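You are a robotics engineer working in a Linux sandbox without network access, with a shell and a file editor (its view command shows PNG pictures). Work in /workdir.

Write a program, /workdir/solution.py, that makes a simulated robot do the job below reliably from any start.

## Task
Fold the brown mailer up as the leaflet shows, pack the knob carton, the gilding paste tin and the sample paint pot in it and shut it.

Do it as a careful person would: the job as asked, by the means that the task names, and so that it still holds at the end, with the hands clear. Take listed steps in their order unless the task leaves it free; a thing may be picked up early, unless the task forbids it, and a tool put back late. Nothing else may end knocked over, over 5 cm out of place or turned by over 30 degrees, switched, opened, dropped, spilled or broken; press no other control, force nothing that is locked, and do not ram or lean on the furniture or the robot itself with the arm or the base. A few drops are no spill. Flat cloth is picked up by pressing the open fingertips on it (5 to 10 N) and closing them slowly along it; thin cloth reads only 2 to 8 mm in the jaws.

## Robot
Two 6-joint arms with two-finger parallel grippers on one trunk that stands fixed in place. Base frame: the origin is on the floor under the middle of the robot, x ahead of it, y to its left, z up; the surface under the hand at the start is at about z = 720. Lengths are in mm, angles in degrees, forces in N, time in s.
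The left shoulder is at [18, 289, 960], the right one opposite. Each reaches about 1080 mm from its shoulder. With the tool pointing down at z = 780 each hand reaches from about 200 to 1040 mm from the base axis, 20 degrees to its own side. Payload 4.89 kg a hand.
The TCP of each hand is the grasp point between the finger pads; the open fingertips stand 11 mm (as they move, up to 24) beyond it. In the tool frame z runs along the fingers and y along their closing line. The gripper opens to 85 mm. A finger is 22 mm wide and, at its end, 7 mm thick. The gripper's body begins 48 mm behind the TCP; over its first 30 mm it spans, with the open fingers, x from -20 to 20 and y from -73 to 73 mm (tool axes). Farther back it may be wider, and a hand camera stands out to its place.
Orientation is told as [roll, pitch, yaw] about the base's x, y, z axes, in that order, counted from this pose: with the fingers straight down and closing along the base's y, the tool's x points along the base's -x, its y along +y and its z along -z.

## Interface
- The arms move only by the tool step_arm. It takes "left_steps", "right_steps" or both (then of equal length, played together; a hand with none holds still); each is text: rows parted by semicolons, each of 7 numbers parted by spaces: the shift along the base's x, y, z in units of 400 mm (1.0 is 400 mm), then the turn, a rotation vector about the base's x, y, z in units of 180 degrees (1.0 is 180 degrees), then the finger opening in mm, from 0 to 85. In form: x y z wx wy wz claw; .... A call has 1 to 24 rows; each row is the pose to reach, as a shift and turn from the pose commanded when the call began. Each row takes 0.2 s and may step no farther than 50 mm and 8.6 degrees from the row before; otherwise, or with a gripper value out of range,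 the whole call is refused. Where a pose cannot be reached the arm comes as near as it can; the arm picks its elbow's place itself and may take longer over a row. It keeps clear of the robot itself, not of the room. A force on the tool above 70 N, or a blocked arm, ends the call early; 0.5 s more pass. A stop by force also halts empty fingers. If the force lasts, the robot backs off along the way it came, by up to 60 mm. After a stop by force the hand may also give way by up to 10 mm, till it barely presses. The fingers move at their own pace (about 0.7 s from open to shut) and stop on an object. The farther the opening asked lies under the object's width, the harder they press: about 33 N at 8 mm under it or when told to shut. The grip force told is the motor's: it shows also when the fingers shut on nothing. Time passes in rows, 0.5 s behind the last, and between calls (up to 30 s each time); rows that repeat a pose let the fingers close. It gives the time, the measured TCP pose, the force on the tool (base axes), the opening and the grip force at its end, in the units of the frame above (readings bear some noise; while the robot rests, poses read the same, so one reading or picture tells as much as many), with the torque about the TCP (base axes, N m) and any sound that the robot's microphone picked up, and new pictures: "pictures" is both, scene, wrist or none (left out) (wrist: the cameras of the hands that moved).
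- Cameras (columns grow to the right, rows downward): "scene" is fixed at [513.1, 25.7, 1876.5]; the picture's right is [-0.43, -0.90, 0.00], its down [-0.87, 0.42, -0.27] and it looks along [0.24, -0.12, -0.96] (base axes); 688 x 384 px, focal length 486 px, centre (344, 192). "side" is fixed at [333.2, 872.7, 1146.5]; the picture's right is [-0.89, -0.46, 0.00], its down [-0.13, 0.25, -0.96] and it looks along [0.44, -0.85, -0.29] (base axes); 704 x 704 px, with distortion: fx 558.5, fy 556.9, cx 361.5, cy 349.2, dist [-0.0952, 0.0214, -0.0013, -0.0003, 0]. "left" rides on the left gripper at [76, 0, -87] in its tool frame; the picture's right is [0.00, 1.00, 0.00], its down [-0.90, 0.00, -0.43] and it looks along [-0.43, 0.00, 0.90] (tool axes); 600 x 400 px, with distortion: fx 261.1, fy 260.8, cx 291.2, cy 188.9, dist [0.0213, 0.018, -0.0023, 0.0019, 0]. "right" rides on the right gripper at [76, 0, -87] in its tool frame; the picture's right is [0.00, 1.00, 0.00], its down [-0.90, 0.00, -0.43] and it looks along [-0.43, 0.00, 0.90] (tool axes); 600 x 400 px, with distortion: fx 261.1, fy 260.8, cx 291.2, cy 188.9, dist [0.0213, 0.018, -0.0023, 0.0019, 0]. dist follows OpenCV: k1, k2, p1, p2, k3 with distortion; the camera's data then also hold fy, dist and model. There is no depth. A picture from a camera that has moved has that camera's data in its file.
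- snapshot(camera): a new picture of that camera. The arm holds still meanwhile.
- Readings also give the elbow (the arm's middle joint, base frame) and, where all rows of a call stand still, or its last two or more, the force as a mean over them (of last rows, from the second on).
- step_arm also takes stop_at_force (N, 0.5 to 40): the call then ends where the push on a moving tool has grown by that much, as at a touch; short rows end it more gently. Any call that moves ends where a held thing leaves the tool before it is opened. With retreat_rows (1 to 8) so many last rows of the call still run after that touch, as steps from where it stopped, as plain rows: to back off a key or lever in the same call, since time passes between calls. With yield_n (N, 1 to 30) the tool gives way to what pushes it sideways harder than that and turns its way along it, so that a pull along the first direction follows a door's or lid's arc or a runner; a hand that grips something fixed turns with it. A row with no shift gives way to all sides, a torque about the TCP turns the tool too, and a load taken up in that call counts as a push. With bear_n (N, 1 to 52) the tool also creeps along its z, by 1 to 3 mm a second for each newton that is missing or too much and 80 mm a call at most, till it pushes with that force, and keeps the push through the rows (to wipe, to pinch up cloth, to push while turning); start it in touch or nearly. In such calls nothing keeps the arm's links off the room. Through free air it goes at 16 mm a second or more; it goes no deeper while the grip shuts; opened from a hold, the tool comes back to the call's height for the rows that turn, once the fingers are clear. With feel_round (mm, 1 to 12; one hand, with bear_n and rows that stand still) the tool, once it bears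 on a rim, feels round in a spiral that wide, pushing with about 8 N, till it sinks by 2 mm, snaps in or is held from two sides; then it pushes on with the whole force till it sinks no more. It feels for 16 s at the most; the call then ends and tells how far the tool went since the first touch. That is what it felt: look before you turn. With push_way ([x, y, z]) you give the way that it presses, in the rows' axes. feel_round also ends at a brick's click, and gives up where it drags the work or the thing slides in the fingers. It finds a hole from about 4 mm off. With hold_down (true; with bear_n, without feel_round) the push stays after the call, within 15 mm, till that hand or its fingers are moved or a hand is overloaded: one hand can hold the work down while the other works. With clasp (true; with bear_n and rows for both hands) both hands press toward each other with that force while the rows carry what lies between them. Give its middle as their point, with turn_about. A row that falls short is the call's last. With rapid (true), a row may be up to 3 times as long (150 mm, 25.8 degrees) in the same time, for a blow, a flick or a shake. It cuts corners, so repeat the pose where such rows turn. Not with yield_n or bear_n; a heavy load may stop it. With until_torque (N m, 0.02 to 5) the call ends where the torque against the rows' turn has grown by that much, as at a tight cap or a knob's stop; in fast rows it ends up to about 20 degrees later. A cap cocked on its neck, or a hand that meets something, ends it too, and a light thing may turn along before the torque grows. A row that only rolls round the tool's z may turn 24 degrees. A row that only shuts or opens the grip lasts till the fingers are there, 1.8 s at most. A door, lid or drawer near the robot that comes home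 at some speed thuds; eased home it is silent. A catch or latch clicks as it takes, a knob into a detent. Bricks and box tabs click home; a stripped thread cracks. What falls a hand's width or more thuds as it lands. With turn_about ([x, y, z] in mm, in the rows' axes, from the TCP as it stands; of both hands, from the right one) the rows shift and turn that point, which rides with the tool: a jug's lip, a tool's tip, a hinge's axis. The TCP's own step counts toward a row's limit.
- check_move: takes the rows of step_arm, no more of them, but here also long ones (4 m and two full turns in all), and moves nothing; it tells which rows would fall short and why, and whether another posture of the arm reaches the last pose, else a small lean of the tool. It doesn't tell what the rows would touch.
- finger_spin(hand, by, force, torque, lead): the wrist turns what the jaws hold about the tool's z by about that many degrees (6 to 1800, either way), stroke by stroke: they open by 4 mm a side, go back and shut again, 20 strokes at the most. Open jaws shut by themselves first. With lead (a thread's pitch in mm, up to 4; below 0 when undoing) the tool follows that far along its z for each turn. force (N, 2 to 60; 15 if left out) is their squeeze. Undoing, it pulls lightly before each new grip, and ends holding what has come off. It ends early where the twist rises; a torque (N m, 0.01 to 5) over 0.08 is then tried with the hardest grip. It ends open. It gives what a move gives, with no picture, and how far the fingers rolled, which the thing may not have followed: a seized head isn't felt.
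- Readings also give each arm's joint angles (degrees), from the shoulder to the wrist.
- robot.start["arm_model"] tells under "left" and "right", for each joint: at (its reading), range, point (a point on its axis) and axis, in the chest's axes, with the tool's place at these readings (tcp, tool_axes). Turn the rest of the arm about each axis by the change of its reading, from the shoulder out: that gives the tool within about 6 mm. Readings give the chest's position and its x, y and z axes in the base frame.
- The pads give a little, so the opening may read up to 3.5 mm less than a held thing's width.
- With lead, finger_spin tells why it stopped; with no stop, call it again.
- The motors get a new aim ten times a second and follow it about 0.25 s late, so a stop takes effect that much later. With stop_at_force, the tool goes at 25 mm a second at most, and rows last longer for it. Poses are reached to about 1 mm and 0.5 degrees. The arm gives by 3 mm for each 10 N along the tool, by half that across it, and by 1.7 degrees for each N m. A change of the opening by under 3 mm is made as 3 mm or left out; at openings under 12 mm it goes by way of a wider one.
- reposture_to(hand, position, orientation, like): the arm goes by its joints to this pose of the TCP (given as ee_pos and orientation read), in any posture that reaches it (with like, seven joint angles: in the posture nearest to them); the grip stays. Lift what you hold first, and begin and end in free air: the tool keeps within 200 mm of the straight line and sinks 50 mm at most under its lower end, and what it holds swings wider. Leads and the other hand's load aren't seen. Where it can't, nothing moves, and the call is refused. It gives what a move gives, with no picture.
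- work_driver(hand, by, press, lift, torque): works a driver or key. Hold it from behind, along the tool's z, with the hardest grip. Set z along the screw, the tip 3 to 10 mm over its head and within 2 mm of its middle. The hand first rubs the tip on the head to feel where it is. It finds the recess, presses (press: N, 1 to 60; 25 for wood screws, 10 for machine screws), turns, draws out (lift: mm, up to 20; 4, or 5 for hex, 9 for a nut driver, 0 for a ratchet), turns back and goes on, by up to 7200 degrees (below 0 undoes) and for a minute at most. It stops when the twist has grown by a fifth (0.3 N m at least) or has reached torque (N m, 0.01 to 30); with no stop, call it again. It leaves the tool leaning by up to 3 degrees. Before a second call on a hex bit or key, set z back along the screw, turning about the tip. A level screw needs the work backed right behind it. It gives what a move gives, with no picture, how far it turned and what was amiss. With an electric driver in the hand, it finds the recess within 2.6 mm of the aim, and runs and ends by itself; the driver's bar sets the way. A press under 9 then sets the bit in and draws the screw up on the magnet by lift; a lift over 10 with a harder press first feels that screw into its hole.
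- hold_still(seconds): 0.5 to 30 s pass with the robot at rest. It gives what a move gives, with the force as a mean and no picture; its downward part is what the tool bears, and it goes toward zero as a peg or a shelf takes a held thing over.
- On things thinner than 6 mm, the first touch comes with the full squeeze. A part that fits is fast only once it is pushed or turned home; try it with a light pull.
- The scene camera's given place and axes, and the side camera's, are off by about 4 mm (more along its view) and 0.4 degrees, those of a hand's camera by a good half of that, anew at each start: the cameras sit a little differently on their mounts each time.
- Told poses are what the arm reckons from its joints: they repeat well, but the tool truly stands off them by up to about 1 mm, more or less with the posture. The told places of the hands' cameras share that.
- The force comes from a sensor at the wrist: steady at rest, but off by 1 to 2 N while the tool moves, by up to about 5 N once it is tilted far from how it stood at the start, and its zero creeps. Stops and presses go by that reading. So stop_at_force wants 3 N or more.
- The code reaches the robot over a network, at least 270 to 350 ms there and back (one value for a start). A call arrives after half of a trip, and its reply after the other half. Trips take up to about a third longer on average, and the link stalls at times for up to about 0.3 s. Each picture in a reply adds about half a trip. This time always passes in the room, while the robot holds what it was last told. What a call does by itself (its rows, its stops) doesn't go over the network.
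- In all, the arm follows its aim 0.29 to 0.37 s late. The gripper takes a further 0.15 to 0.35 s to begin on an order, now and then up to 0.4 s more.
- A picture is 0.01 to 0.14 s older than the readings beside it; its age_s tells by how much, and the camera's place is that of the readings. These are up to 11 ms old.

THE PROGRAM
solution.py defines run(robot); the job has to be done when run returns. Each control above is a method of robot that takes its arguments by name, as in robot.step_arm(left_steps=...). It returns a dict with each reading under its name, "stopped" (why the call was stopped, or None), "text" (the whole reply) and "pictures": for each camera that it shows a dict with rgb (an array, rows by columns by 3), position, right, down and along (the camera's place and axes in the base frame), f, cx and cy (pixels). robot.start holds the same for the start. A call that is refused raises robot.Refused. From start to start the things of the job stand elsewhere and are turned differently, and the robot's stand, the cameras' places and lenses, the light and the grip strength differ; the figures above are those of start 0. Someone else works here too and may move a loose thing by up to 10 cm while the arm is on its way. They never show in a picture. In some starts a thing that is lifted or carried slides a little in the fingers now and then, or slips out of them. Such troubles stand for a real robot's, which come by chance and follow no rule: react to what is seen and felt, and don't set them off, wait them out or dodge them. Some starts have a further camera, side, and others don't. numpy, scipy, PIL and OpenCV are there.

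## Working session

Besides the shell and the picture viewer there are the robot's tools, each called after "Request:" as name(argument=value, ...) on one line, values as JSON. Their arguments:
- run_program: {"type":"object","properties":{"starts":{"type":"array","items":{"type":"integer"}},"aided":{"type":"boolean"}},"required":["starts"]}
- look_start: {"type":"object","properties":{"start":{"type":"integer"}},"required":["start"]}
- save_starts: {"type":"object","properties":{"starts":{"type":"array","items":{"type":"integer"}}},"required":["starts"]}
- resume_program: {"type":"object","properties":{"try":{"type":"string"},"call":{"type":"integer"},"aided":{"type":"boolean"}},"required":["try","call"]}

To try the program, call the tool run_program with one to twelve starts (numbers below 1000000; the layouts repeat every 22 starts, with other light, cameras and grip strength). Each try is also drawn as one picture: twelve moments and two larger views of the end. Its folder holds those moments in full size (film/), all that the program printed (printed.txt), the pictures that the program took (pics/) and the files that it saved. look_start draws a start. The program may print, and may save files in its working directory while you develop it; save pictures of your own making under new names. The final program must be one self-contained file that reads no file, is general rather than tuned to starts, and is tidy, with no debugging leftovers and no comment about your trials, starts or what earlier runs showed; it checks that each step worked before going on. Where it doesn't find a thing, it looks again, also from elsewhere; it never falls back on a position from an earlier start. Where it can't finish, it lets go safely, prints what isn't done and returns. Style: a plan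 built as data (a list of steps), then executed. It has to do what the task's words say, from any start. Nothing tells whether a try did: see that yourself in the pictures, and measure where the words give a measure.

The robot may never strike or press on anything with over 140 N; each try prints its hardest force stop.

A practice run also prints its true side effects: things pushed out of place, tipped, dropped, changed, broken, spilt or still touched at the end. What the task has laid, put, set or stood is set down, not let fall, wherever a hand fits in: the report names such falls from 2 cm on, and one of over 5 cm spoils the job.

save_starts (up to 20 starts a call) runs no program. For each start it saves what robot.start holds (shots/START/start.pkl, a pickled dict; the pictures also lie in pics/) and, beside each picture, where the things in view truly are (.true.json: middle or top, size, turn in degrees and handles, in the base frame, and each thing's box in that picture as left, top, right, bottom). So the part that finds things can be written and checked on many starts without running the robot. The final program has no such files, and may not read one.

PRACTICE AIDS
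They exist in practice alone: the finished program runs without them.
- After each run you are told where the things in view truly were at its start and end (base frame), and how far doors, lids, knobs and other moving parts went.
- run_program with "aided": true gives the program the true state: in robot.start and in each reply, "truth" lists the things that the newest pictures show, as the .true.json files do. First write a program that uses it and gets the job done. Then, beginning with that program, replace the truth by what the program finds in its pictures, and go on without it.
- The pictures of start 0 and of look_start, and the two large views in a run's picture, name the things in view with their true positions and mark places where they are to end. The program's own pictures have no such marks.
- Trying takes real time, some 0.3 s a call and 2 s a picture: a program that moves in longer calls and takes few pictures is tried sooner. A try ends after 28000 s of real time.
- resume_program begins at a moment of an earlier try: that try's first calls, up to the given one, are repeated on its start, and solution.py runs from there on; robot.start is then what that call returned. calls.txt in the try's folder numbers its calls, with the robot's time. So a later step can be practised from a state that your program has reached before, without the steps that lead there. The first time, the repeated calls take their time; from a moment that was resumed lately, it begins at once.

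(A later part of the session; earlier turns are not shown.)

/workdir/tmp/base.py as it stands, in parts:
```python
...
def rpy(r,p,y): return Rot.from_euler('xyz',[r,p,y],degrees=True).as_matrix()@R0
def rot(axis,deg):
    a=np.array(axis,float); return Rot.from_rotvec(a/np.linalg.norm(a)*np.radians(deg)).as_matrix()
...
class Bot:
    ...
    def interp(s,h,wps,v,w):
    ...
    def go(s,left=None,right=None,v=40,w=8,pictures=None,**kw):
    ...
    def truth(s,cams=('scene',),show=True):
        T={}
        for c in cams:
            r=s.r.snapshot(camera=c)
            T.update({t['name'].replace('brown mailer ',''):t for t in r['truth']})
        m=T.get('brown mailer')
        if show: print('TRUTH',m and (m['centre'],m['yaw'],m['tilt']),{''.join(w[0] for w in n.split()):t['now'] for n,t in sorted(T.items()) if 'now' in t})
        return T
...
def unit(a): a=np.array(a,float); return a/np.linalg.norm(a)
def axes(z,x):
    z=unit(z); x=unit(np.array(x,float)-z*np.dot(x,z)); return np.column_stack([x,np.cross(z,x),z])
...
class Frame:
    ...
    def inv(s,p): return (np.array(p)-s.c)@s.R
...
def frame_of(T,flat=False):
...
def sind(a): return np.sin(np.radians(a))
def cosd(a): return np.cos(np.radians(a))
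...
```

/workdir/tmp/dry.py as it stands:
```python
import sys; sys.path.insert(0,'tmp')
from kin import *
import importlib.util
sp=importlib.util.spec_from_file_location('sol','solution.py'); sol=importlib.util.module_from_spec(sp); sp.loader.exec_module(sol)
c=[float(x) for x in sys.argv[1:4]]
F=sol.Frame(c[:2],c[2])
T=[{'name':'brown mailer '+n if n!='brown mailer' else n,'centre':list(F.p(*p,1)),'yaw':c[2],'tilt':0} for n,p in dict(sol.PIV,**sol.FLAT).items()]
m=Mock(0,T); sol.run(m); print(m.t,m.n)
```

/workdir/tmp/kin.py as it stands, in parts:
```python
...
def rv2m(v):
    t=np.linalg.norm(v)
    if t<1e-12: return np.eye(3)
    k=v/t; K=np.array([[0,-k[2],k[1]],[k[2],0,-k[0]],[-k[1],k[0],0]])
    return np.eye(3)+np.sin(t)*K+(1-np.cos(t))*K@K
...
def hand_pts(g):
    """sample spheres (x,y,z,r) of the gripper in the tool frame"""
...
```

```bash
cd /workdir; cat > tmp/panel.py <<'EOF'
import numpy as np, cv2
from kin import hand_pts, rv2m
def mir(P): return [(-u,v) for u,v in P]
def sym(P): return P+mir(P)[::-1]
EAR=[(55.5,0),(54,27),(41,51),(5,51),(3,49),(3,0)]
PAN={'base':(None,None,None,sym([(93.3,-56.5),(93.3,56.5)])),
 'fw':('base',(0,-56.5),(0,-1),sym([(90,-56.5),(90,-114),(10,-114),(7,-107),(1,-104)])),
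 'bw':('base',(0,56.5),(0,1),sym([(90,56.5),(90,114.7)])),
 'l':('bw',(0,114.7),(0,1),sym([(81.7,114.7),(81.7,224.4)])),
 'tf':('l',(0,224.4),(0,1),sym([(76.5,224.4),(76.5,260),(72,270.6),(61.5,275)]))}
for s,k in((1,'r'),(-1,'l')):
    m=(lambda P:P) if s>0 else mir
    PAN[k+'fe']=('fw',(90*s,0),(s,0),m([(90+e,-56.5-h) for h,e in EAR]))
    PAN[k+'be']=('bw',(90*s,0),(s,0),m([(90+e,56.5+h) for h,e in EAR]))
    PAN[k+'ow']=('base',(93.3*s,0),(s,0),m([(93.3,-58),(151.3,-58),(151.3,58),(93.3,58)]))
    PAN[k+'wt']=(k+'ow',(151.3*s,0),(s,0),m([(151.3,-54),(158,-54),(158,54),(151.3,54)]))
    PAN[k+'iw']=(k+'wt',(158*s,0),(s,0),m([(158,-54),(213.5,-51),(213.5,51),(158,54)]))
    PAN[k+'lw']=('l',(81.7*s,0),(s,0),m([(81.7,116),(100,123),(115,138),(127,158),(130,170),(130,199),(88,214),(81.7,220)]))
def poses(A):
    T={}
    for n,(par,p,e,poly) in PAN.items():
        if par is None: T[n]=(np.eye(3),np.zeros(3)); continue
        R,t=T[par]; Q=rv2m(np.cross([*e,0],[0,0,1.])*np.radians(A.get(n,0))); p=np.array([*p,1.5])
        T[n]=(R@Q,R@(p-Q@p)+t)
    return T
def polys(A):
    return {n:np.c_[np.array(PAN[n][3]),np.full(len(PAN[n][3]),1.5)]@R.T+t for n,(R,t) in poses(A).items()}
def dist(S,A):
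    out={}
    for n,(R,t) in poses(A).items():
        L=(S[:,:3]-t)@R; P=np.array(PAN[n][3],np.float32)
        d=np.array([max(0,-cv2.pointPolygonTest(P,(float(x),float(y)),True)) for x,y in L[:,:2]])
        D=np.hypot(d,np.maximum(np.abs(L[:,2]-1.5)-1.5,0))-S[:,3]; i=D.argmin(); out[n]=(D[i],i)
    return out
def spheres(B,p,R,g):
    H=hand_pts(g); return np.c_[B.inv(p+H[:,:3]@R.T),H[:,3]],H
def report(B,p,R,g,A,lim=8):
    S,H=spheres(B,p,R,g); r={n:(round(d,1),tuple(int(x) for x in H[i,:3])) for n,(d,i) in dist(S,A).items() if d<lim}
    i=(S[:,2]-S[:,3]).argmin()
    if S[i,2]-S[i,3]<lim: r['table']=(round(S[i,2]-S[i,3],1),tuple(int(x) for x in H[i,:3]))
    return ' '.join('%s %.1f %s'%(n,*x) for n,x in r.items())
def draw(B,hands,A,view,sc=1.4,W=520,Hh=440):
    az,el=np.radians(view); f=np.array([np.cos(el)*np.sin(az),np.cos(el)*np.cos(az),-np.sin(el)]); r=np.array([np.cos(az),-np.sin(az),0]); d=np.cross(f,r)
    im=np.full((Hh,W,3),235,np.uint8); it=[]
    pr=lambda P:np.stack([(P-[0,20,70])@r*sc+W/2,(P-[0,20,70])@d*sc+Hh/2],-1)
    for n,P in polys(A).items(): it.append((P.mean(0)@f+(1000 if P[:,2].max()<3 else 0),'p',pr(P)))
    for k,(p,R,g) in enumerate(hands):
        for s in spheres(B,p,R,g)[0]: it.append((s[:3]@f,k,(pr(s[:3]),s[3]*sc)))
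    for _,k,x in sorted(it,key=lambda a:-a[0]):
        if k=='p':
            o=im.copy(); cv2.fillPoly(o,[x.astype(np.int32)],(110,160,200)); im=cv2.addWeighted(o,.7,im,.3,0); cv2.polylines(im,[x.astype(np.int32)],True,(20,50,90),1,cv2.LINE_AA)
        else: cv2.circle(im,tuple(int(a) for a in x[0]),int(x[1]),[(160,60,60),(60,130,60)][k],1,cv2.LINE_AA)
    return im
EOF
cat > tmp/prim.py <<'EOF'
UP=np.array([0,0,1.])
def lean(du,dv):
    """tool z for a hand whose body leans du degrees toward +u and dv toward +v"""
    return unit([-np.tan(np.radians(du)),-np.tan(np.radians(dv)),-1])
def tilted(az,t,xaz):
    """tool axes (blank frame): camera toward azimuth xaz when upright, body tilted t deg toward azimuth az"""
    return rot((-sind(az),cosd(az),0),t)@axes((0,0,-1),(cosd(xaz),sind(xaz),0))
def at(B,p,R,off=(0,0,23.5),g=None):
    R=B.R@R; return (B.p(p)-R@np.array(off,float),R,g)
def get(b,cams=('scene',)):
    T=b.truth(cams); return T
def tf(b):
    return {t['name'].replace('brown mailer ',''):t for t in b.last.get('truth',[])}
def hold(b,B,h,u,v,R,n=30,z=3,other=None,high=70):
    o={} if other is None else {'left' if h=='right' else 'right':other}
    b.go(**{h:[at(B,np.array([u,v,z])-R[:,2]*high,R,g=0),at(B,(u,v,z+9),R,g=0)]},**o)
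    b.go(**{h:[at(B,(u,v,z-4),R)]},v=3,stop_at_force=4)
    b.go(**{h:[(None,)]*3},bear_n=n,hold_down=True,push_way=[0,0,-1])
def lift_path(B,p0,e0,L,xaz,az,angs,pre=3,tmax=45,k0=1.4,rate=None,side=0,face=(110,130,10)):
    """p0: point on the hinge; e0: flat radial direction; az: azimuth of the edge normal"""
    e0=np.array([*e0,0.]); p0=np.array([*p0,1.5]); out=[]
    sx=-11 if cosd(xaz-az)>0 else 11
    for a in angs:
        e=e0*cosd(a)+UP*sind(a); n=UP*cosd(a)-e0*sind(a)
        t=min(tmax,a*(rate or 2.3))
        pr=np.interp(a,[0,50,face[0],face[1]],[pre,pre,0.5,face[2]])
        k=np.interp(a,[0,20,45,100,face[1]],[k0,k0+0.5,k0,1.5,1.5])
        out.append(at(B,p0+(L-pr)*e-k*n,tilted(az,t,xaz),off=(sx,0,23.5)))
    return out
EOF
cat > tmp/t1.py <<'EOF'
import sys; sys.path.insert(0,'tmp')
exec(open('tmp/base.py').read()); exec(open('tmp/prim.py').read())
import panel
B=Frame((535,0),-90)
print('hold for back wall')
for R in (tilted(-120,30,180),tilted(-110,35,180),tilted(-135,35,180)):
    p,Q,_=at(B,(-40,-92,5),R); print(panel.report(B,p,Q,0,{'bw':136,'l':6},25))
print('hold for front wall')
for R in (tilted(-120,20,-90),tilted(-120,25,-90)):
  for a in (110,125,136):
    p,Q,_=at(B,(-45,27,5),R); print(a,panel.report(B,p,Q,0,{'bw':85,'fw':a},25))
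print('back lift')
A=[0,5,10,20,30,45,60,90,110,128]
for a,(p,Q,_) in zip(A,lift_path(B,(112,56.5),(0,1),148.9,-110,70,A,rate=4)): print(a,panel.report(B,p,Q,0,{'bw':a},15))
print('front lift')
A=[0,5,10,20,30,45,60,90,110,136]
for a,(p,Q,_) in zip(A,lift_path(B,(30,-56.5),(0,-1),57.5,-90,-90,A)): print(a,panel.report(B,p,Q,0,{'bw':85,'fw':a},15))
EOF
python3 tmp/t1.py
```

```text
hold for back wall
fw -2.9 (7, -3, 21) l 0.8 (-8, 55, -64) tf -1.1 (-8, 55, -64) llw 6.8 (8, 55, -64) table 0.1 (7, -3, 21)
fw -3.0 (7, -3, 21) l 12.6 (8, 55, -64) tf 5.6 (-8, 55, -64) llw 19.5 (8, 55, -64) table -0.0 (7, -3, 21)
fw -3.5 (7, -3, 21) l 0.7 (-8, 55, -64) tf 0.7 (-8, 55, -64) llw 5.4 (-8, 55, -64) table -1.1 (7, -3, 21)
hold for front wall
110 base -2.2 (7, 3, 21) fw 21.2 (18, 24, -78) bw 18.5 (-7, 3, 21) l 7.6 (-55, 0, -110) tf 17.0 (-55, 0, -110) lfe 23.5 (18, 24, -78) llw 10.3 (-55, 0, -110) table 0.8 (7, 3, 21)
125 base -2.2 (7, 3, 21) fw 14.9 (13, 8, -29) bw 18.5 (-7, 3, 21) l 7.6 (-55, 0, -110) tf 17.0 (-55, 0, -110) lfe 19.8 (8, 35, -39) llw 10.3 (-55, 0, -110) table 0.8 (7, 3, 21)
136 base -2.2 (7, 3, 21) fw 9.4 (13, -7, -20) bw 18.5 (-7, 3, 21) l 7.6 (-55, 0, -110) tf 17.0 (-55, 0, -110) lfe 15.8 (8, 30, -32) llw 10.3 (-55, 0, -110) table 0.8 (7, 3, 21)
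110 base -2.9 (7, 3, 21) fw 13.7 (18, 24, -78) bw 18.8 (-7, 3, 21) l 18.2 (-55, 0, -110) lfe 15.7 (18, 24, -78) llw 18.7 (-55, 0, -110) table 0.1 (7, 3, 21)
125 base -2.9 (7, 3, 21) fw 9.9 (13, 9, -39) bw 18.8 (-7, 3, 21) l 18.2 (-55, 0, -110) lfe 15.2 (8, 40, -45) llw 18.7 (-55, 0, -110) table 0.1 (7, 3, 21)
136 base -2.9 (7, 3, 21) fw 5.2 (13, 8, -29) bw 18.8 (-7, 3, 21) l 18.2 (-55, 0, -110) lfe 10.9 (8, 30, -32) llw 18.7 (-55, 0, -110) table 0.1 (7, 3, 21)
back lift
0 rlw -2.9 (7, -3, 21) table -1.1 (-7, -3, 21)
5 rlw -2.2 (7, -3, 21) table 5.0 (-7, -3, 21)
10 rlw -1.9 (7, -3, 21) table 11.6 (-7, -3, 21)
20 rlw -1.2 (7, -3, 21)
30 tf 14.8 (8, 35, -39) rlw -1.2 (7, -3, 21)
45 rlw -1.1 (7, -3, 21)
60 rlw -0.9 (7, -3, 21)
90 rlw -0.9 (7, -3, 21)
110 rlw -1.3 (7, -3, 21)
128 rlw -2.0 (7, -3, 21)
front lift
0 fw -3.0 (-7, -3, 21) table -1.1 (-7, -3, 21)
5 fw -2.5 (-7, -3, 21) table -0.2 (7, -3, 21)
10 fw -2.3 (-7, -3, 21) table 0.7 (7, -3, 21)
20 fw -0.8 (-7, -3, 21) table 3.4 (7, -3, 21)
30 fw -0.5 (-7, -3, 21) table 12.3 (7, -3, 21)
45 fw -0.1 (-7, 3, 21)
60 fw 0.4 (-7, 3, 21)
90 fw 0.6 (-7, -3, 21)
110 fw 0.0 (-7, -3, 21)
136 fw -1.6 (7, -3, 21)
```

```bash
cd /workdir; cat > tmp/t1.py <<'EOF'
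import sys; sys.path.insert(0,'tmp')
exec(open('tmp/base.py').read()); exec(open('tmp/prim.py').read())
import panel
B=Frame((535,0),-90)
for R in (tilted(-135,20,-135),tilted(-135,25,-135),tilted(-120,25,-120),tilted(-120,25,-90),tilted(-120,25,-180)):
  for A in ({'bw':128,'l':6},{'bw':136,'l':0}):
    p,Q,_=at(B,(-75,-98,7),R); print(panel.report(B,p,Q,0,A,25))
EOF
python3 tmp/t1.py
cat > tmp/p4.py <<'EOF'
def run(robot):
    b=Bot(robot)
    m=[t for t in robot.start['truth'] if t['name']=='brown mailer'][0]
    c=np.array(m['centre'],float)
    D=rpy(0,0,0)
    b.go(left=[((535,250,900),D,0)],right=[((c[0],c[1],850),D,0),((c[0],c[1],750),)])
    b.go(right=[(None,)]*4,bear_n=8)
    z=b.cmd['right'][0][2]
    b.go(right=[((545,0,z),)],v=14,bear_n=8)
    b.go(right=[((545,-30,850),),((545,-200,880),)])
    B=frame_of(b.truth(),True)
    d=-90-B.yaw
    def pair(c,a,z):
        R=rpy(0,0,a); e=np.array([-sind(a),cosd(a),0])*95; p=np.array([c[0],c[1],z])
        return (p+e,R),(p-e,R)
    c0=B.c[:2]; c1=np.array([535,0.])
    l,r=zip(pair(c0,-d/2,800),pair(c0,-d/2,749)); b.go(left=l,right=r)
    b.go(left=[(None,)]*4,right=[(None,)]*4,bear_n=8)
    z=(b.cmd['left'][0][2]+b.cmd['right'][0][2])/2
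    l,r=zip(*[pair(c0+(c1-c0)*s,d*(s-.5),z) for s in np.linspace(0,1,5)[1:]]); b.go(left=l,right=r,v=10,w=4,bear_n=8)
    l,r=zip(pair(c1,d/2,820)); b.go(left=l,right=r)
    b.go(left=[((450,200,880),D)],right=[((535,-200,880),D)])
    B=frame_of(b.truth(),True)
EOF
cat tmp/base.py tmp/prim.py tmp/p4.py > solution.py; python3 tmp/dry.py 739 -103 -107 | grep -v '^t[0-9]'
```

```text
fw 0.1 (7, -3, 21) tf -11.4 (-55, 0, -110) lfe 4.3 (7, 3, 21) table 3.1 (7, -3, 21)
fw 0.1 (7, -3, 21) l 19.4 (-18, 24, -78) tf -18.1 (-55, 0, -110) lfe 4.3 (7, 3, 21) llw 20.8 (-18, 24, -78) table 3.1 (7, -3, 21)
fw -0.6 (7, -3, 21) tf -2.5 (-55, 0, -110) lfe 4.1 (7, 3, 21) table 2.4 (7, -3, 21)
fw -0.6 (7, -3, 21) tf -11.1 (-55, 0, -110) lfe 4.1 (7, 3, 21) table 2.4 (7, -3, 21)
fw -0.6 (7, -3, 21) tf -2.2 (-55, 0, -110) lfe 5.1 (7, 3, 21) table 2.4 (7, -3, 21)
fw -0.6 (7, -3, 21) tf -11.6 (-55, 0, -110) lfe 5.1 (7, 3, 21) table 2.4 (7, -3, 21)
fw -0.9 (7, 3, 21) tf 12.4 (-55, 0, -110) lfe 5.9 (5, 8, 13) table 2.1 (7, 3, 21)
fw -0.9 (7, 3, 21) tf 10.0 (-55, 0, -110) lfe 5.9 (5, 8, 13) table 2.1 (7, 3, 21)
fw -0.3 (7, -3, 21) l 21.6 (-8, 55, -64) tf 22.9 (-8, 55, -64) lfe 4.5 (7, -3, 21) llw 22.4 (-8, 55, -64) table 2.7 (7, -3, 21)
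fw -0.3 (7, -3, 21) l 10.2 (-8, 55, -64) tf 12.4 (-8, 55, -64) lfe 4.5 (7, -3, 21) llw 11.6 (-8, 55, -64) table 2.7 (7, -3, 21)
   >> ['']
   >> ['']
   >> ['']
   >> ['']
TRUTH ([np.float64(739.0), np.float64(-103.0), np.float64(721.0)], -107.0, 0) {}
frame [ 739. -103.] -107.0
   >> ['']
   >> ['']
   >> ['']
   >> ['']
   >> ['']
   >> ['']
TRUTH ([np.float64(739.0), np.float64(-103.0), np.float64(721.0)], -107.0, 0) {}
frame [ 739. -103.] -107.0
27.2 10
```

Request:
run_program(starts=[0], aided=true)

```text
start 0: the program ran to its end; ended at 26 s after 11 calls; force stops 0; side effects: none; picture: runs/012_start0/film.png
truly, at the start (base frame, mm): brown mailer middle [739.0, -103.0, 721.0], turned -107.0 degrees; knob carton middle [803.0, -414.0, 743.0], turned 97.0 degrees; brown mailer inside top [743.0, -104.0, 723.0], turned -107.0 degrees; gilding paste tin middle [719.0, -425.0, 739.0], turned 97.0 degrees; sample paint pot middle [635.0, -436.0, 745.0], turned 97.0 degrees; brown mailer left front ear middle [693.0, 32.0, 721.0], turned to -0.0 degrees (shut 90.0, open 0.0); brown mailer left wall top middle [785.0, 45.0, 721.0], turned to 0.0 degrees (shut 90.0, open 0.0); brown mailer left inner wall middle [795.0, 75.0, 721.0], turned to 0.0 degrees (shut 90.0, open 0.0); brown mailer left outer wall middle [776.0, 14.0, 721.0], turned to -0.0 degrees (shut 90.0, open 0.0); brown mailer front wall middle [658.0, -78.0, 721.0], turned to 0.0 degrees (shut 90.0, open 0.0); brown mailer right inner wall middle [683.0, -281.0, 721.0], turned to 0.0 degrees (shut 90.0, open 0.0); brown mailer left back ear middle [854.0, -19.0, 721.0], turned to 0.0 degrees (shut 90.0, open 0.0); order board middle [719.0, -425.0, 724.0], turned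 97.0 degrees; brown mailer right wall top middle [692.0, -251.0, 721.0], turned to 0.0 degrees (shut 90.0, open 0.0); brown mailer right front ear middle [624.0, -187.0, 721.0], turned to -0.0 degrees (shut 90.0, open 0.0); brown mailer right outer wall middle [702.0, -220.0, 721.0], turned to -0.0 degrees (shut 90.0, open 0.0)
truly, at the end (base frame, mm): brown mailer middle [576.0, -13.0, 722.0], turned -103.0 degrees; knob carton middle [803.0, -414.0, 743.0], turned 97.0 degrees; brown mailer inside top [580.0, -14.0, 723.0], turned -103.0 degrees; gilding paste tin middle [719.0, -425.0, 739.0], turned 97.0 degrees; sample paint pot middle [635.0, -436.0, 745.0], turned 97.0 degrees; brown mailer right inner wall middle [533.0, -195.0, 722.0], turned to 0.0 degrees (shut 90.0, open 0.0); brown mailer right wall top middle [541.0, -164.0, 722.0], turned to 0.0 degrees (shut 90.0, open 0.0); brown mailer right outer wall middle [548.0, -132.0, 722.0], turned to 0.0 degrees (shut 90.0, open 0.0); brown mailer left front ear middle [521.0, 118.0, 722.0], turned to 0.0 degrees (shut 90.0, open 0.0); brown mailer right back ear middle [632.0, -144.0, 722.0], turned to 0.0 degrees (shut 90.0, open 0.0); brown mailer right front ear middle [468.0, -105.0, 722.0], turned to 0.0 degrees (shut 90.0, open 0.0); brown mailer left inner wall middle [619.0, 169.0, 722.0], turned to 0.0 degrees (shut 90.0, open 0.0); brown mailer left wall top middle [612.0, 138.0, 722.0], turned to 0.0 degrees (shut 90.0, open 0.0); brown mailer left outer wall middle [604.0, 106.0, 722.0], turned to 0.0 degrees (shut 90.0, open 0.0); brown mailer right lid wing middle [718.0, -153.0, 722.0], turned to 0.0 degrees (shut 90.0, open 0.0); brown mailer front wall middle [493.0, 7.0, 722.0], turned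 to 0.0 degrees (shut 90.0, open 0.0)
truly, parts that move: brown mailer left front ear turns from 90 (shut) to 0 (open) degrees: -0 at the start, -0 to 0.1 on the way, 0 at the end; brown mailer left wall top turns from 90 (shut) to 0 (open) degrees: 0 at the start, 0 to 0 on the way, 0 at the end; brown mailer left inner wall turns from 90 (shut) to 0 (open) degrees: 0 at the start, 0 to 0 on the way, 0 at the end; brown mailer left outer wall turns from 90 (shut) to 0 (open) degrees: -0 at the start, -0 to -0 on the way, 0 at the end; brown mailer front wall turns from 90 (shut) to 0 (open) degrees: 0 at the start, 0 to 0 on the way, 0 at the end; brown mailer right inner wall turns from 90 (shut) to 0 (open) degrees: 0 at the start, 0 to 0 on the way, 0 at the end; brown mailer left back ear turns from 90 (shut) to 0 (open) degrees: 0 at the start, 0 to 0.1 on the way, 0.1 at the end; brown mailer right wall top turns from 90 (shut) to 0 (open) degrees: 0 at the start, 0 to 0 on the way, 0 at the end
t3.7/5 l [534.4, 249.8, 900.1] [0.0, 0.0, -0.1] err [-0.6 -0.2  0.1] F [0.5, -0.5, 0.1] w 0.0 24.2  
t3.7/5 r [738.8, -103.3, 750.0] [-0.2, 0.2, 0.0] err [-0.2 -0.3  0. ] F [-0.2, 0.3, 0.0] w 0.0 26.3  
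t5.5/10 r [738.9, -103.1, 746.1] [-0.3, 0.1, 0.0] err [-0.1 -0.1 -3.9] F [-3.2, -1.2, 10.6] w 0.0 23.0  
t9.8/33 r [547.5, -0.3, 746.3] [-0.1, -0.2, -0.1] err [ 2.5 -0.3  0.2] F [1.7, -1.5, 7.9] w 0.0 23.4  
t12.4/38 r [542.2, -199.7, 876.8] [0.1, 0.1, 0.0] err [-2.8  0.3 -3.2] F [-1.4, 1.2, 0.6] w 0.0 26.6  
TRUTH ([618.0, -36.0, 722.0], -109.0, 0) {'bw': -0.0, 'fw': 0.0, 'lfe': 0.1, 'liw': 0.0, 'lwt': 0.0, 'rbe': 0.0, 'rfe': 0.0, 'riw': 0.0, 'rlw': 0.0, 'row': 0.0, 'rwt': 0.0}
frame [617.9 -36.4] -108.76
t15.6/43 l [633.4, 56.9, 749.5] [-0.1, -0.2, -9.3] err [ 0.  -0.4  0.5] F [0.2, -0.2, 0.8] w 0.0 23.8  
t15.6/43 r [600.2, -129.8, 746.4] [0.1, 0.0, -9.3] err [-2.2  0.3 -2.6] F [-1.3, -0.6, 2.8] w 0.0 22.8  
t17.5/49 l [633.2, 57.1, 746.4] [-0.1, -0.2, -9.3] err [-0.2 -0.2 -2.6] F [-2.4, 1.6, 9.1] w 0.0 23.2  
t17.5/49 r [600.1, -129.8, 746.3] [0.1, 0.0, -9.3] err [-2.3  0.3 -2.7] F [-2.2, -1.2, 6.9] w 0.0 23.0  
t21.4/65 l [521.9, 92.9, 746.7] [0.0, -0.3, 9.2] err [ 2.4 -0.8  0.4] F [4.4, -0.8, 8.3] w 0.0 23.2  
t21.4/65 r [550.9, -93.1, 746.5] [0.1, -0.1, 9.4] err [0.4 0.6 0.2] F [-0.7, 0.0, 9.3] w 0.0 22.7  
t22.9/69 l [516.8, 95.5, 816.5] [0.0, 0.4, 9.5] err [-2.7  1.8 -3.5] F [0.1, -0.3, -0.4] w 0.0 23.9  
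t22.9/69 r [549.6, -94.2, 816.5] [0.0, 0.1, 9.4] err [-0.9 -0.5 -3.5] F [-1.0, 0.5, -0.5] w 0.0 27.0  
t24.8/72 l [446.8, 200.6, 876.1] [0.0, 0.4, 0.2] err [-3.2  0.6 -3.9] F [0.0, -0.4, 0.2] w 0.0 23.3  
t24.8/72 r [534.1, -200.7, 876.1] [-0.1, 0.6, 0.1] err [-0.9 -0.7 -3.9] F [-0.5, -0.6, -0.4] w 0.0 26.9  
TRUTH ([576.0, -13.0, 722.0], -103.0, 0) {'fw': 0.0, 'lfe': 0.0, 'liw': 0.0, 'low': 0.0, 'lwt': 0.0, 'rbe': 0.0, 'rfe': 0.0, 'riw': 0.0, 'rlw': 0.0, 'row': 0.0, 'rwt': 0.0}
frame [576.4 -13. ] -103.24
```

```bash
cd /workdir; for r in 004 005 006 007; do echo == $r; sed -n '/^def run/,$p' runs/${r}_start0/solution.py; cut -c1-160 runs/${r}_start0/printed.txt | head -40; done
```

```text
== 004
def run(robot):
    b=Bot(robot)
    m=[t for t in robot.start['truth'] if t['name']=='brown mailer'][0]
    c=np.array(m['centre'],float); yaw=m['yaw']+90
    b.go(left=[((500,400,950),)],right=[((c[0],c[1],850),rpy(0,0,yaw)),((c[0],c[1],745),)])
    b.go(right=[((c[0],c[1],725),)],v=4,stop_at_force=5)
    b.hold()
    p=b.cmd['right'][0]
    b.go(right=[(p,)]*5,bear_n=10)
    b.hold()
    p=b.cmd['right'][0]
    b.go(right=[((600,0,p[2]),)],v=10,bear_n=10)
    b.truth()
    p=b.cmd['right'][0]
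    b.go(right=[((560,0,p[2]),rpy(0,0,0))],v=10,w=3,bear_n=10)
    b.truth()
    b.go(right=[((560,0,850),)],pictures='wrist')
    b.go(right=[((500,-300,900),)],pictures='both')
    b.truth(('scene','side'))
t3.7 l [499.9, 399.6, 949.8] [0.1, 0.0, 0.0] err [-0.1 -0.4 -0.2] F [0.0, -0.6, 0.3] w 85.2 0.1  
t3.7 r [739.0, -103.1, 745.2] [0.2, 0.1, -16.9] err [ 0.  -0.1  0.2] F [0.6, -0.2, -0.4] w 85.2 0.1  
t5.6 r [739.1, -102.8, 733.2] [0.1, 0.1, -16.9] err [0.1 0.2 8.2] F [-0.5, 0.4, 1.8] w 85.2 0.3 stopped in row 5 (right hand): the force on the tool changed by 
   >> ["stopped in row 5 (right hand): the force on the tool changed by as much as was asked; the commanded pose now lies on the row's line, as far along as the
t7.0 l [499.9, 399.7, 949.8] [0.1, 0.0, 0.0] err [-0.1 -0.3 -0.2] F [0.1, -0.5, 0.1] w 85.2 0.1  
t7.0 r [739.0, -102.8, 733.3] [0.2, 0.1, -16.9] err [-0.1  0.   0.1] F [-0.7, 0.3, 1.5] w 85.2 0.5  
t9.0 r [739.1, -102.7, 732.9] [0.0, 0.0, -16.9] err [ 0.   0.1 -0.3] F [-3.3, -0.4, 9.5] w 85.7 0.9  
t10.4 l [499.6, 399.7, 949.9] [0.1, 0.0, 0.0] err [-0.4 -0.3 -0.1] F [0.1, -0.4, 0.1] w 85.2 0.1  
t10.4 r [739.1, -102.7, 732.9] [0.0, 0.0, -16.9] err [0. 0. 0.] F [-3.1, -0.3, 9.3] w 85.7 0.9  
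t15.1 r [602.8, -1.4, 733.0] [-0.2, -0.2, -16.9] err [ 2.8 -1.4  0.1] F [0.9, -4.4, 17.3] w 86.0 1.7  
TRUTH ([622.0, -24.0, 721.0], -113.0, 0) {'bw': 0.0, 'fw': 0.1, 'lbe': 0.0, 'lfe': 0.0, 'liw': 0.0, 'low': 0.1, 'lwt': 0.0, 'rbe': 0.0, 'rfe': 0.0, 'row': 0.0, 
t17.9 r [559.6, 1.2, 731.8] [0.2, -0.3, -0.4] err [-0.4  1.2 -1.2] F [2.8, 0.8, 7.9] w 87.2 3.7  
TRUTH ([591.0, -16.0, 721.0], -104.0, 0) {'bw': 0.0, 'fw': 0.1, 'lbe': 0.0, 'lfe': 0.0, 'liw': 0.0, 'low': 0.0, 'lwt': 0.0, 'rbe': 0.0, 'rfe': 0.0, 'row': 0.1, 
t20.1 r [557.7, 0.0, 817.1] [0.0, 0.0, -0.2] err [ -2.3   0.  -32.9] F [-1.2, -0.2, -0.1] w 85.2 0.1 stopped in row 3 (right hand): the held thing left the tool
   >> ['stopped in row 3 (right hand): the held thing left the tool; the commanded pose is now the measured one']
t22.9 r [499.5, -299.6, 899.3] [0.2, -0.1, -0.2] err [-0.5  0.4 -0.7] F [-0.9, 0.3, -0.4] w 85.2 0.0  
TRUTH ([590.0, -16.0, 722.0], -104.0, 0) {'bw': -0.0, 'fw': 0.1, 'lfe': 0.0, 'liw': 0.0, 'rbe': 0.0, 'rfe': 0.0, 'riw': 0.0, 'rlw': 0.0, 'row': 0.1, 'rwt': 0.0}
== 005
def run(robot):
    b=Bot(robot)
    B=frame_of(b.truth(('scene','side')),True)
    b.go(left=[((520,60,900),axes((0,-1,-0.3),(0,0,1)),85)],right=[((520,-50,880),rpy(0,0,0),0)],pictures='wrist')
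    b.go(right=[((520,-30,880),rpy(0,0,-90),0)],pictures='wrist'); b.snap('left')
    b.go(right=[((520,-30,880),rpy(0,0,-90),50)]*4); b.snap('left')
    b.go(left=[((520,150,900),)],right=[((520,-150,880),rpy(0,0,0),0)])
    zl=(0.3,0,-1); zr=(-0.3,0,-1)
    b.go(left=[B.tip((-50,10,60),zl,(-1,0,0),0),B.tip((-50,10,12),zl,(-1,0,0),0)],right=[B.tip((50,-10,60),(0,0,-1),(1,0,0),0),B.tip((50,-10,10),(0,0,-1),(1,0,0),0)])
    b.go(left=[B.tip((-50,10,-2),zl,(-1,0,0),0)],v=3,stop_at_force=4)
    b.go(left=[(b.cmd['left'][0]-[0,0,6],)],v=2)
    b.hold()
    b.go(right=[B.tip((50,-10,-2),(0,0,-1),(1,0,0),0)],v=3,stop_at_force=4)
    b.go(right=[(b.cmd['right'][0]-[0,0,2],)],v=2)
    b.hold()
    for k in range(4): b.go(right=[(b.cmd['right'][0]+B.R@[4,0,0],)],v=2)
    for k in range(4): b.go(right=[(b.cmd['right'][0]+B.R@[0,4,0],)],v=2)
    b.go(right=[(b.cmd['right'][0]+[0,0,20],)])
    b.go(right=[B.tip((50,-125,20),(0,0,-1),(1,0,0),0),B.tip((50,-125,6),(0,0,-1),(1,0,0),0)])
    b.go(right=[B.tip((50,-125,-4),(0,0,-1),(1,0,0),0)],v=3,stop_at_force=4)
    b.go(right=[(b.cmd['right'][0]+[0,0,0.8],)],v=2)
    b.go(right=[(b.cmd['right'][0]+B.R@[0,10,0],)],v=1.5,stop_at_force=4,pictures='wrist')
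    q=B.inv(b.cmd['right'][0]); print(q)
    for a in (10,20,30,40,50):
        b.go(right=[(B.p(q+[0,1+57.5*(1-cosd(a)),57.5*sind(a)]),)],v=5,pictures='wrist')
        b.truth()
TRUTH ([590.0, -16.0, 722.0], -104.0, 0) {'bw': -0.0, 'fw': 0.1, 'lfe': 0.0, 'liw': 0.0, 'rbe': 0.0, 'rfe': 0.0, 'riw': 0.0, 'rlw': 0.0, 'row': 0.1, 'rwt': 0.0}
frame [590.  -15.6] -104.15
t29.6 l [520.3, 59.9, 899.7] [0.7, 73.1, 90.9] err [ 0.3 -0.1 -0.3] F [-1.2, -2.7, -2.3] w 85.2 0.0  
t29.6 r [520.1, -50.0, 880.5] [0.0, -0.1, -0.2] err [0.1 0.  0.5] F [-0.4, 0.3, 0.5] w 0.0 26.6  
t33.5 r [520.2, -29.8, 880.2] [0.0, 0.0, -90.0] err [0.2 0.2 0.2] F [-0.9, -0.1, -0.2] w 0.0 26.7  
t36.7 r [520.2, -29.8, 880.2] [0.1, 0.0, -89.9] err [0.2 0.2 0.2] F [-0.8, -0.3, -0.2] w 50.3 0.0  
t40.8 l [520.0, 149.8, 900.6] [-0.4, 73.3, 89.6] err [ 0.  -0.2  0.6] F [-1.4, -3.9, -1.9] w 85.2 0.1  
t40.8 r [520.4, -150.4, 880.6] [0.1, 0.0, 0.2] err [ 0.4 -0.4  0.6] F [-0.7, 1.3, -0.4] w 0.0 25.4  
t43.7 l [554.3, 110.0, 864.6] [47.3, 37.5, 177.0] err [-59.3  73.  110.1] F [-2.1, -1.1, -1.6] w 0.0 26.1  
t43.7 r [563.6, -70.0, 811.4] [0.1, -0.1, 68.3] err [-4.5 -8.4 57.9] F [-1.1, 0.0, -0.9] w 0.0 25.6  
   >> ['left hand out of reach, approached as far as the arm can: row 9 (row 9: joint 6 at its end (1 is at the shoulder); short by 9.0 mm and 8.0 degrees)']
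t45.2 l [554.7, 110.9, 863.2] [47.3, 36.3, 177.3] err [-27.   34.6  55.9] F [-1.9, -1.3, -1.8] w 0.0 26.6  
   >> ['left hand out of reach, approached as far as the arm can: row 2 (row 2: joint 6 at its end (1 is at the shoulder); short by 6.0 mm and 3.0 degrees)']
t46.9 l [554.8, 110.9, 857.0] [47.2, 36.3, 177.3] err [ 0.1  0.  -0.2] F [-2.0, -1.5, -1.6] w 0.0 26.3  
t48.3 l [554.8, 110.8, 857.0] [47.2, 36.3, 177.3] err [ 0.1 -0.1 -0.2] F [-2.0, -1.5, -1.6] w 0.0 26.2  
t48.3 r [563.7, -70.4, 811.4] [0.1, -0.2, 68.2] err [ 0.1 -0.4  0. ] F [-1.1, 0.3, -0.7] w 0.0 25.7  
t54.1 r [567.9, -63.2, 746.5] [0.0, 0.1, 75.3] err [-0.2 -1.6  5. ] F [-0.3, 1.4, 0.6] w 0.0 23.1 stopped in row 24 (right hand): the force on the tool changed 
   >> ["stopped in row 24 (right hand): the force on the tool changed by as much as was asked; the commanded pose now lies on the row's line, as far along as th
t55.3 r [567.8, -63.3, 746.3] [0.0, 0.1, 75.2] err [-0.1 -0.1  1.8] F [-1.4, 0.2, 4.5] w 0.0 23.4  
t56.7 l [554.7, 110.8, 857.1] [47.2, 36.3, 177.3] err [ 0.  -0.1 -0.1] F [-2.1, -1.4, -1.6] w 0.0 27.0  
t56.7 r [567.8, -63.3, 746.3] [0.0, 0.1, 75.2] err [-0.1 -0.1  1.8] F [-1.9, 0.3, 4.3] w 0.0 23.1  
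t58.2 r [566.8, -66.3, 746.4] [0.0, 0.0, 75.3] err [-0.1  0.8  1.9] F [-0.1, 1.9, 4.8] w 0.0 23.3  
t59.6 r [566.1, -69.5, 746.5] [0.0, 0.0, 75.3] err [0.2 1.5 2. ] F [-1.1, 2.7, 4.5] w 0.0 23.3  
t61.1 r [565.3, -73.4, 746.3] [0.0, 0.0, 75.3] err [0.3 1.4 1.8] F [-0.1, 2.8, 4.0] w 0.0 23.7  
t62.6 r [564.0, -77.3, 746.5] [0.0, 0.0, 75.2] err [0.  1.4 2. ] F [0.1, 3.1, 4.0] w 0.0 22.7  
t64.0 r [567.1, -79.0, 746.3] [0.2, 0.1, 75.3] err [-0.8  0.7  1.8] F [-3.9, 0.9, 4.8] w 0.0 23.2  
t65.5 r [571.2, -79.9, 746.4] [0.1, 0.1, 75.3] err [-0.5  0.8  1.9] F [-3.9, -0.2, 6.3] w 0.0 22.8  
t66.9 r [574.7, -81.5, 746.4] [0.2, 0.1, 75.3] err [-0.9  0.1  1.9] F [-3.3, 1.4, 5.4] w 0.0 22.8  
t68.4 r [578.7, -82.0, 746.3] [0.2, 0.1, 75.3] err [-0.8  0.6  1.8] F [-4.3, 1.7, 5.9] w 0.0 23.1  
t69.7 r [579.3, -82.7, 764.1] [0.0, 0.1, 75.2] err [-0.2 -0.1 -0.4] F [-1.6, 0.4, -0.5] w 0.0 25.0  
t71.7 r [456.7, -33.2, 749.6] [-0.2, 0.1, 76.2] err [0.1 0.3 0.1] F [-0.2, -1.0, -0.1] w 0.0 25.5  
t73.5 r [456.8, -33.1, 743.4] [-0.2, 0.1, 76.2] err [0.2 0.4 3.9] F [-1.0, 0.3, 0.0] w 0.0 25.7 stopped in row 4 (right hand): the force on the tool changed by 
   >> ["stopped in row 4 (right hand): the force on the tool changed by as much as was asked; the commanded pose now lies on the row's line, as far along as the
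t74.8 r [456.6, -33.4, 744.5] [-0.2, 0.1, 76.2] err [-0.2 -0.3  0.3] F [-1.2, 0.4, -0.6] w 0.0 25.5  
t77.3 r [465.9, -36.0, 744.7] [-0.2, 0.1, 76.2] err [-0.6 -0.5  0.5] F [-1.2, -0.3, -0.5] w 0.0 25.5  
[  49.55623495 -114.92421343   24.2       ]
t79.1 r [468.1, -36.5, 754.2] [-0.2, 0.1, 76.2] err [-0.2 -0.5  0. ] F [-1.1, -0.3, -0.4] w 0.0 25.6  
TRUTH ([598.0, -29.0, 721.0], -103.0, 0) {'bw': -0.0, 'fw': 0.1, 'lbe': 0.0, 'lfe': 0.0, 'liw': 0.0, 'low': 0.0, 'lwt': 0.0, 'rfe': 0.0, 'riw': -0.0, 'row': 0.1
t81.5 r [470.5, -36.7, 764.1] [-0.2, 0.1, 76.2] err [-0.3 -0.1  0.2] F [-0.7, 0.4, -0.7] w 0.0 25.4  
TRUTH ([598.0, -29.0, 721.0], -103.0, 0) {'bw': -0.0, 'fw': 0.1, 'lbe': 0.0, 'lfe': 0.0, 'liw': 0.0, 'low': 0.0, 'lwt': 0.0, 'rfe': 0.0, 'riw': -0.0, 'row': 0.1
== 006
def run(robot):
    b=Bot(robot)
    B=frame_of(b.truth(('scene',)),True)
    zl=(0.3,0,-1); zr=(0,0,-1)
    b.go(left=[B.tip((-50,10,60),zl,(-1,0,0),0),B.tip((-50,10,8),zl,(-1,0,0),0)],right=[B.tip((50,-126,60),zr,(1,0,0),0),B.tip((50,-126,5),zr,(1,0,0),0)])
    b.go(left=[B.tip((-50,10,-2),zl,(-1,0,0),0)],v=3,stop_at_force=4)
    b.go(left=[(b.cmd['left'][0]-[0,0,8],)],v=3)
    b.go(right=[B.tip((50,-126,-4),zr,(1,0,0),0)],v=3,stop_at_force=4)
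    b.go(right=[(b.cmd['right'][0]+[0,0,0.6],)],v=2)
    b.go(right=[(b.cmd['right'][0]+B.R@[0,12,0],)],v=1.5,stop_at_force=4,pictures='wrist')
    q=B.inv(b.cmd['right'][0]); print(q)
    for a in (10,20,30,45,60):
        b.go(right=[(B.p(q+[0,1+57.5*(1-cosd(a)),57.5*sind(a)]),)],v=5,pictures='wrist' if a in(30,60) else None)
        print({t['name'][13:]:t['now'] for t in b.last.get('truth',[]) if 'now' in t})
    b.truth(('side',))
TRUTH ([590.0, -16.0, 722.0], -104.0, 0) {'bw': -0.0, 'fw': 0.1, 'lfe': 0.0, 'liw': 0.0, 'rbe': 0.0, 'rfe': 0.0, 'riw': 0.0, 'rlw': 0.0, 'row': 0.1, 'rwt': 0.0}
frame [590.  -15.6] -104.15
t29.3 l [614.0, 37.1, 750.5] [0.0, -16.7, -104.1] err [ 0.4  0.1 -0. ] F [0.6, -0.9, -0.1] w 0.0 19.6  
t29.3 r [456.2, -33.5, 749.1] [0.1, -0.3, 75.8] err [ 0.6 -0.2  0.6] F [-1.1, 0.5, 0.4] w 0.0 24.7  
t30.8 l [614.0, 37.1, 748.5] [0.0, -16.7, -104.1] err [0.4 0.1 8. ] F [0.3, -1.3, 0.4] w 0.0 23.0 stopped in row 3 (left hand): the force on the tool changed by
t32.5 l [614.0, 37.1, 748.0] [0.1, -16.7, -104.1] err [0.  0.  7.5] F [-4.6, 0.2, 17.6] w 0.0 23.1  
t34.3 r [455.8, -33.2, 743.5] [0.1, -0.2, 75.8] err [0.2 0.1 4. ] F [0.1, 0.4, 0.8] w 0.0 24.9 stopped in row 3 (right hand): the force on the tool changed by a
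t35.6 r [455.8, -33.3, 743.5] [0.1, -0.3, 75.8] err [ 0.  -0.1 -0.6] F [0.2, 0.3, 0.3] w 0.0 25.1  
t38.6 r [466.3, -35.6, 743.8] [0.1, -0.3, 75.8] err [-1.1  0.5 -0.3] F [-1.0, -0.3, 0.4] w 0.0 25.1 stopped in row 8 (right hand): the force on the tool changed
[  49.65863236 -115.10130577   23.8       ]
t40.5 r [468.3, -36.5, 753.7] [0.1, -0.3, 75.8] err [ 0.2 -0.4 -0.1] F [-0.9, 0.7, -0.7] w 0.0 25.0  
{'front wall': -0.0, 'left outer wall': 0.0, 'right front ear': 0.0, 'back wall': -0.0, 'left back ear': 0.0, 'left wall top': 0.0, 'left front ear': 0.0, 'left
t42.1 r [470.7, -37.4, 763.6] [0.1, -0.3, 75.8] err [ 0.1 -0.7  0.1] F [-1.1, 0.2, -0.9] w 0.0 24.9  
{'front wall': -0.0, 'left outer wall': 0.0, 'right front ear': 0.0, 'back wall': -0.0, 'left back ear': 0.0, 'left wall top': 0.0, 'left front ear': 0.0, 'left
t43.8 r [474.5, -38.3, 772.5] [0.1, -0.3, 75.8] err [-0.2 -0.6 -0. ] F [-0.9, 0.4, -1.5] w 0.0 24.4  
{'left outer wall': 0.0, 'front wall': -0.0, 'right front ear': 0.0, 'back wall': -0.0, 'left back ear': 0.0, 'left wall top': 0.0, 'left front ear': 0.0, 'left
t45.8 r [483.6, -40.5, 784.6] [0.1, -0.3, 75.8] err [-0.  -0.5  0.1] F [-1.6, 0.6, -0.9] w 0.0 25.0  
{'left outer wall': 0.0, 'front wall': -0.0, 'right front ear': 0.0, 'back wall': -0.0, 'left back ear': 0.0, 'left wall top': 0.0, 'left front ear': 0.0, 'left
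t47.7 r [495.2, -42.9, 793.3] [0.1, -0.3, 75.8] err [ 0.1 -0.  -0.3] F [-1.3, 0.4, -0.5] w 0.0 25.1  
{'left outer wall': 0.0, 'front wall': -0.0, 'right front ear': 0.0, 'back wall': -0.0, 'left back ear': 0.0, 'left wall top': 0.0, 'left front ear': 0.0, 'left
TRUTH ([595.0, -16.0, 721.0], -102.0, 0) {'bw': -0.0, 'fw': -0.0, 'lbe': 0.0, 'lfe': 0.0, 'liw': 0.0, 'llw': 0.0, 'low': 0.0, 'lwt': 0.0, 'rfe': 0.0, 'row': 0.1
== 007
def run(robot):
    b=Bot(robot)
    B=frame_of(b.truth(('scene',)),True)
    zl=(0.15,-0.15,-1); zr=(0,0,-1); xr=(0,-1,0)
    b.go(left=[B.tip((15,35,60),zl,(-1,0,0),0),B.tip((15,35,9),zl,(-1,0,0),0)],right=[B.tip((25,-130,60),zr,xr,0),B.tip((25,-130,5),zr,xr,0)])
    b.go(left=[B.tip((15,35,-2),zl,(-1,0,0),0)],v=3,stop_at_force=4)
    b.go(left=[(b.cmd['left'][0]-[0,0,12],)],v=3)
    b.go(right=[B.tip((25,-130,-4),zr,xr,0)],v=3,stop_at_force=4)
    z=B.inv(b.cmd['right'][0])[2]-23.5+0.4
    for v in (-127,-125,-124,-123): b.go(right=[B.tip((25,v,z),zr,xr)],v=2)
    for a in (5,10,20,30,45,60):
        b.go(right=[B.tip((25,-123+57.5*(1-cosd(a))+3*sind(a),z+57.5*sind(a)),zr,xr)],v=4,pictures='wrist' if a in(10,30,60) else None)
        angs(b)
    b.hold()
TRUTH ([590.0, -16.0, 722.0], -104.0, 0) {'bw': -0.0, 'fw': 0.1, 'lfe': 0.0, 'liw': 0.0, 'rbe': 0.0, 'rfe': 0.0, 'riw': 0.0, 'rlw': 0.0, 'row': 0.1, 'rwt': 0.0}
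frame [590.  -15.6] -104.15
t29.3 l [624.9, -36.5, 751.8] [-8.8, -8.3, -102.8] err [ 0.4 -0.3 -0.2] F [1.1, -0.8, 0.2] w 0.0 19.6  
t29.3 r [458.3, -8.5, 749.3] [0.1, -0.1, -14.1] err [ 0.4 -0.5  0.8] F [-0.7, 0.2, 1.0] w 0.0 24.7  
t31.0 l [624.9, -36.2, 747.8] [-8.7, -8.3, -102.7] err [ 0.4 -0.   6.8] F [0.7, -0.3, 1.6] w 0.0 19.8 stopped in row 4 (left hand): the force on the tool change
t32.9 l [625.0, -36.4, 746.8] [-8.8, -8.1, -102.7] err [ 0.1 -0.2 11. ] F [-6.0, 2.9, 24.9] w 0.0 23.3  
t34.8 r [458.1, -8.6, 743.5] [0.1, -0.1, -14.1] err [ 0.2 -0.6  4. ] F [-0.1, 0.2, 0.4] w 0.0 24.7 stopped in row 3 (right hand): the force on the tool changed 
t36.3 r [460.9, -9.1, 743.7] [0.1, -0.1, -14.1] err [ 0.1 -0.3 -0.2] F [-0.5, 0.2, 0.0] w 0.0 24.8  
t37.5 r [462.6, -8.9, 743.8] [0.1, 0.0, -14.1] err [-0.1  0.4 -0.1] F [-1.7, 0.3, 0.8] w 0.0 23.2  
t38.9 r [463.2, -9.5, 743.7] [0.1, 0.0, -14.1] err [-0.5  0.  -0.2] F [-2.7, 0.6, 0.7] w 0.0 22.6  
t40.1 r [464.3, -9.4, 743.5] [0.1, 0.0, -14.1] err [-0.4  0.4 -0.4] F [-3.0, 0.8, 0.4] w 0.0 24.6  
t41.6 r [465.5, -10.1, 748.6] [0.2, -0.1, -14.1] err [ 0.4 -0.2 -0.3] F [-1.6, 0.5, -1.0] w 0.0 24.5  
   ANG ([593.0, -16.0, 721.0], -104.0, 0) {'bw': -0.0, 'fw': 1.1, 'lbe': 0.0, 'lfe': 0.0, 'low': 0.0, 'l': 0.0, 'rbe': 0.0, 'rfe': 0.0, 'rlw': 0.0, 'row': 0.1, 
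t43.2 r [465.8, -9.9, 753.8] [0.1, -0.1, -14.1] err [-0.2  0.2 -0.1] F [-1.2, 0.4, -0.1] w 0.0 24.7  
   ANG ([592.0, -16.0, 721.0], -104.0, 0) {'bw': -0.0, 'fw': 1.1, 'lbe': 0.0, 'lfe': 0.0, 'low': 0.0, 'l': 0.0, 'rbe': 0.0, 'rfe': 0.0, 'rlw': 0.0, 'row': 0.1, 
t45.0 r [469.7, -10.8, 763.3] [0.1, -0.1, -14.1] err [ 0.7  0.1 -0.3] F [-0.9, 0.5, -1.0] w 0.0 24.8  
   ANG ([592.0, -16.0, 721.0], -104.0, 0) {'bw': -0.0, 'fw': 1.1, 'lbe': 0.0, 'lfe': 0.0, 'low': 0.0, 'l': 0.0, 'rbe': 0.0, 'rfe': 0.0, 'rlw': 0.0, 'row': 0.1, 
t46.6 r [473.5, -11.4, 772.7] [0.1, -0.1, -14.1] err [-0.1  0.6  0.1] F [-1.3, -0.1, -0.4] w 0.0 24.9  
   ANG ([592.0, -16.0, 721.0], -104.0, 0) {'bw': -0.0, 'fw': 1.1, 'lbe': 0.0, 'lfe': 0.0, 'low': 0.0, 'l': 0.0, 'rbe': 0.0, 'rfe': 0.0, 'rlw': 0.0, 'row': 0.1, 
t48.7 r [483.1, -14.2, 784.2] [0.1, -0.1, -14.1] err [ 0.   0.2 -0.4] F [-1.5, 0.2, -0.9] w 0.0 24.8  
   ANG ([592.0, -16.0, 721.0], -104.0, 0) {'bw': -0.0, 'fw': 1.1, 'lbe': 0.0, 'lfe': 0.0, 'low': 0.0, 'l': 0.0, 'rbe': 0.0, 'rfe': 0.0, 'rlw': 0.0, 'row': 0.1, 
t50.5 r [495.0, -17.3, 793.2] [0.1, -0.1, -14.1] err [-0.1  0.1 -0.5] F [-1.8, 0.6, -0.7] w 0.0 24.7  
   ANG ([592.0, -16.0, 721.0], -104.0, 0) {'bw': -0.0, 'fw': 1.1, 'lbe': 0.0, 'lfe': 0.0, 'low': 0.0, 'l': 0.0, 'rbe': 0.0, 'rfe': 0.0, 'rlw': 0.0, 'row': 0.1, 
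t52.1 l [625.5, -36.4, 747.6] [-8.7, -8.0, -102.7] err [ 0.6 -0.2 11.8] F [1.7, -1.0, 3.2] w 0.0 20.1  
t52.1 r [495.0, -17.3, 793.2] [0.1, -0.1, -14.1] err [-0.1  0.1 -0.5] F [-1.9, 0.7, -0.7] w 0.0 25.2  
```

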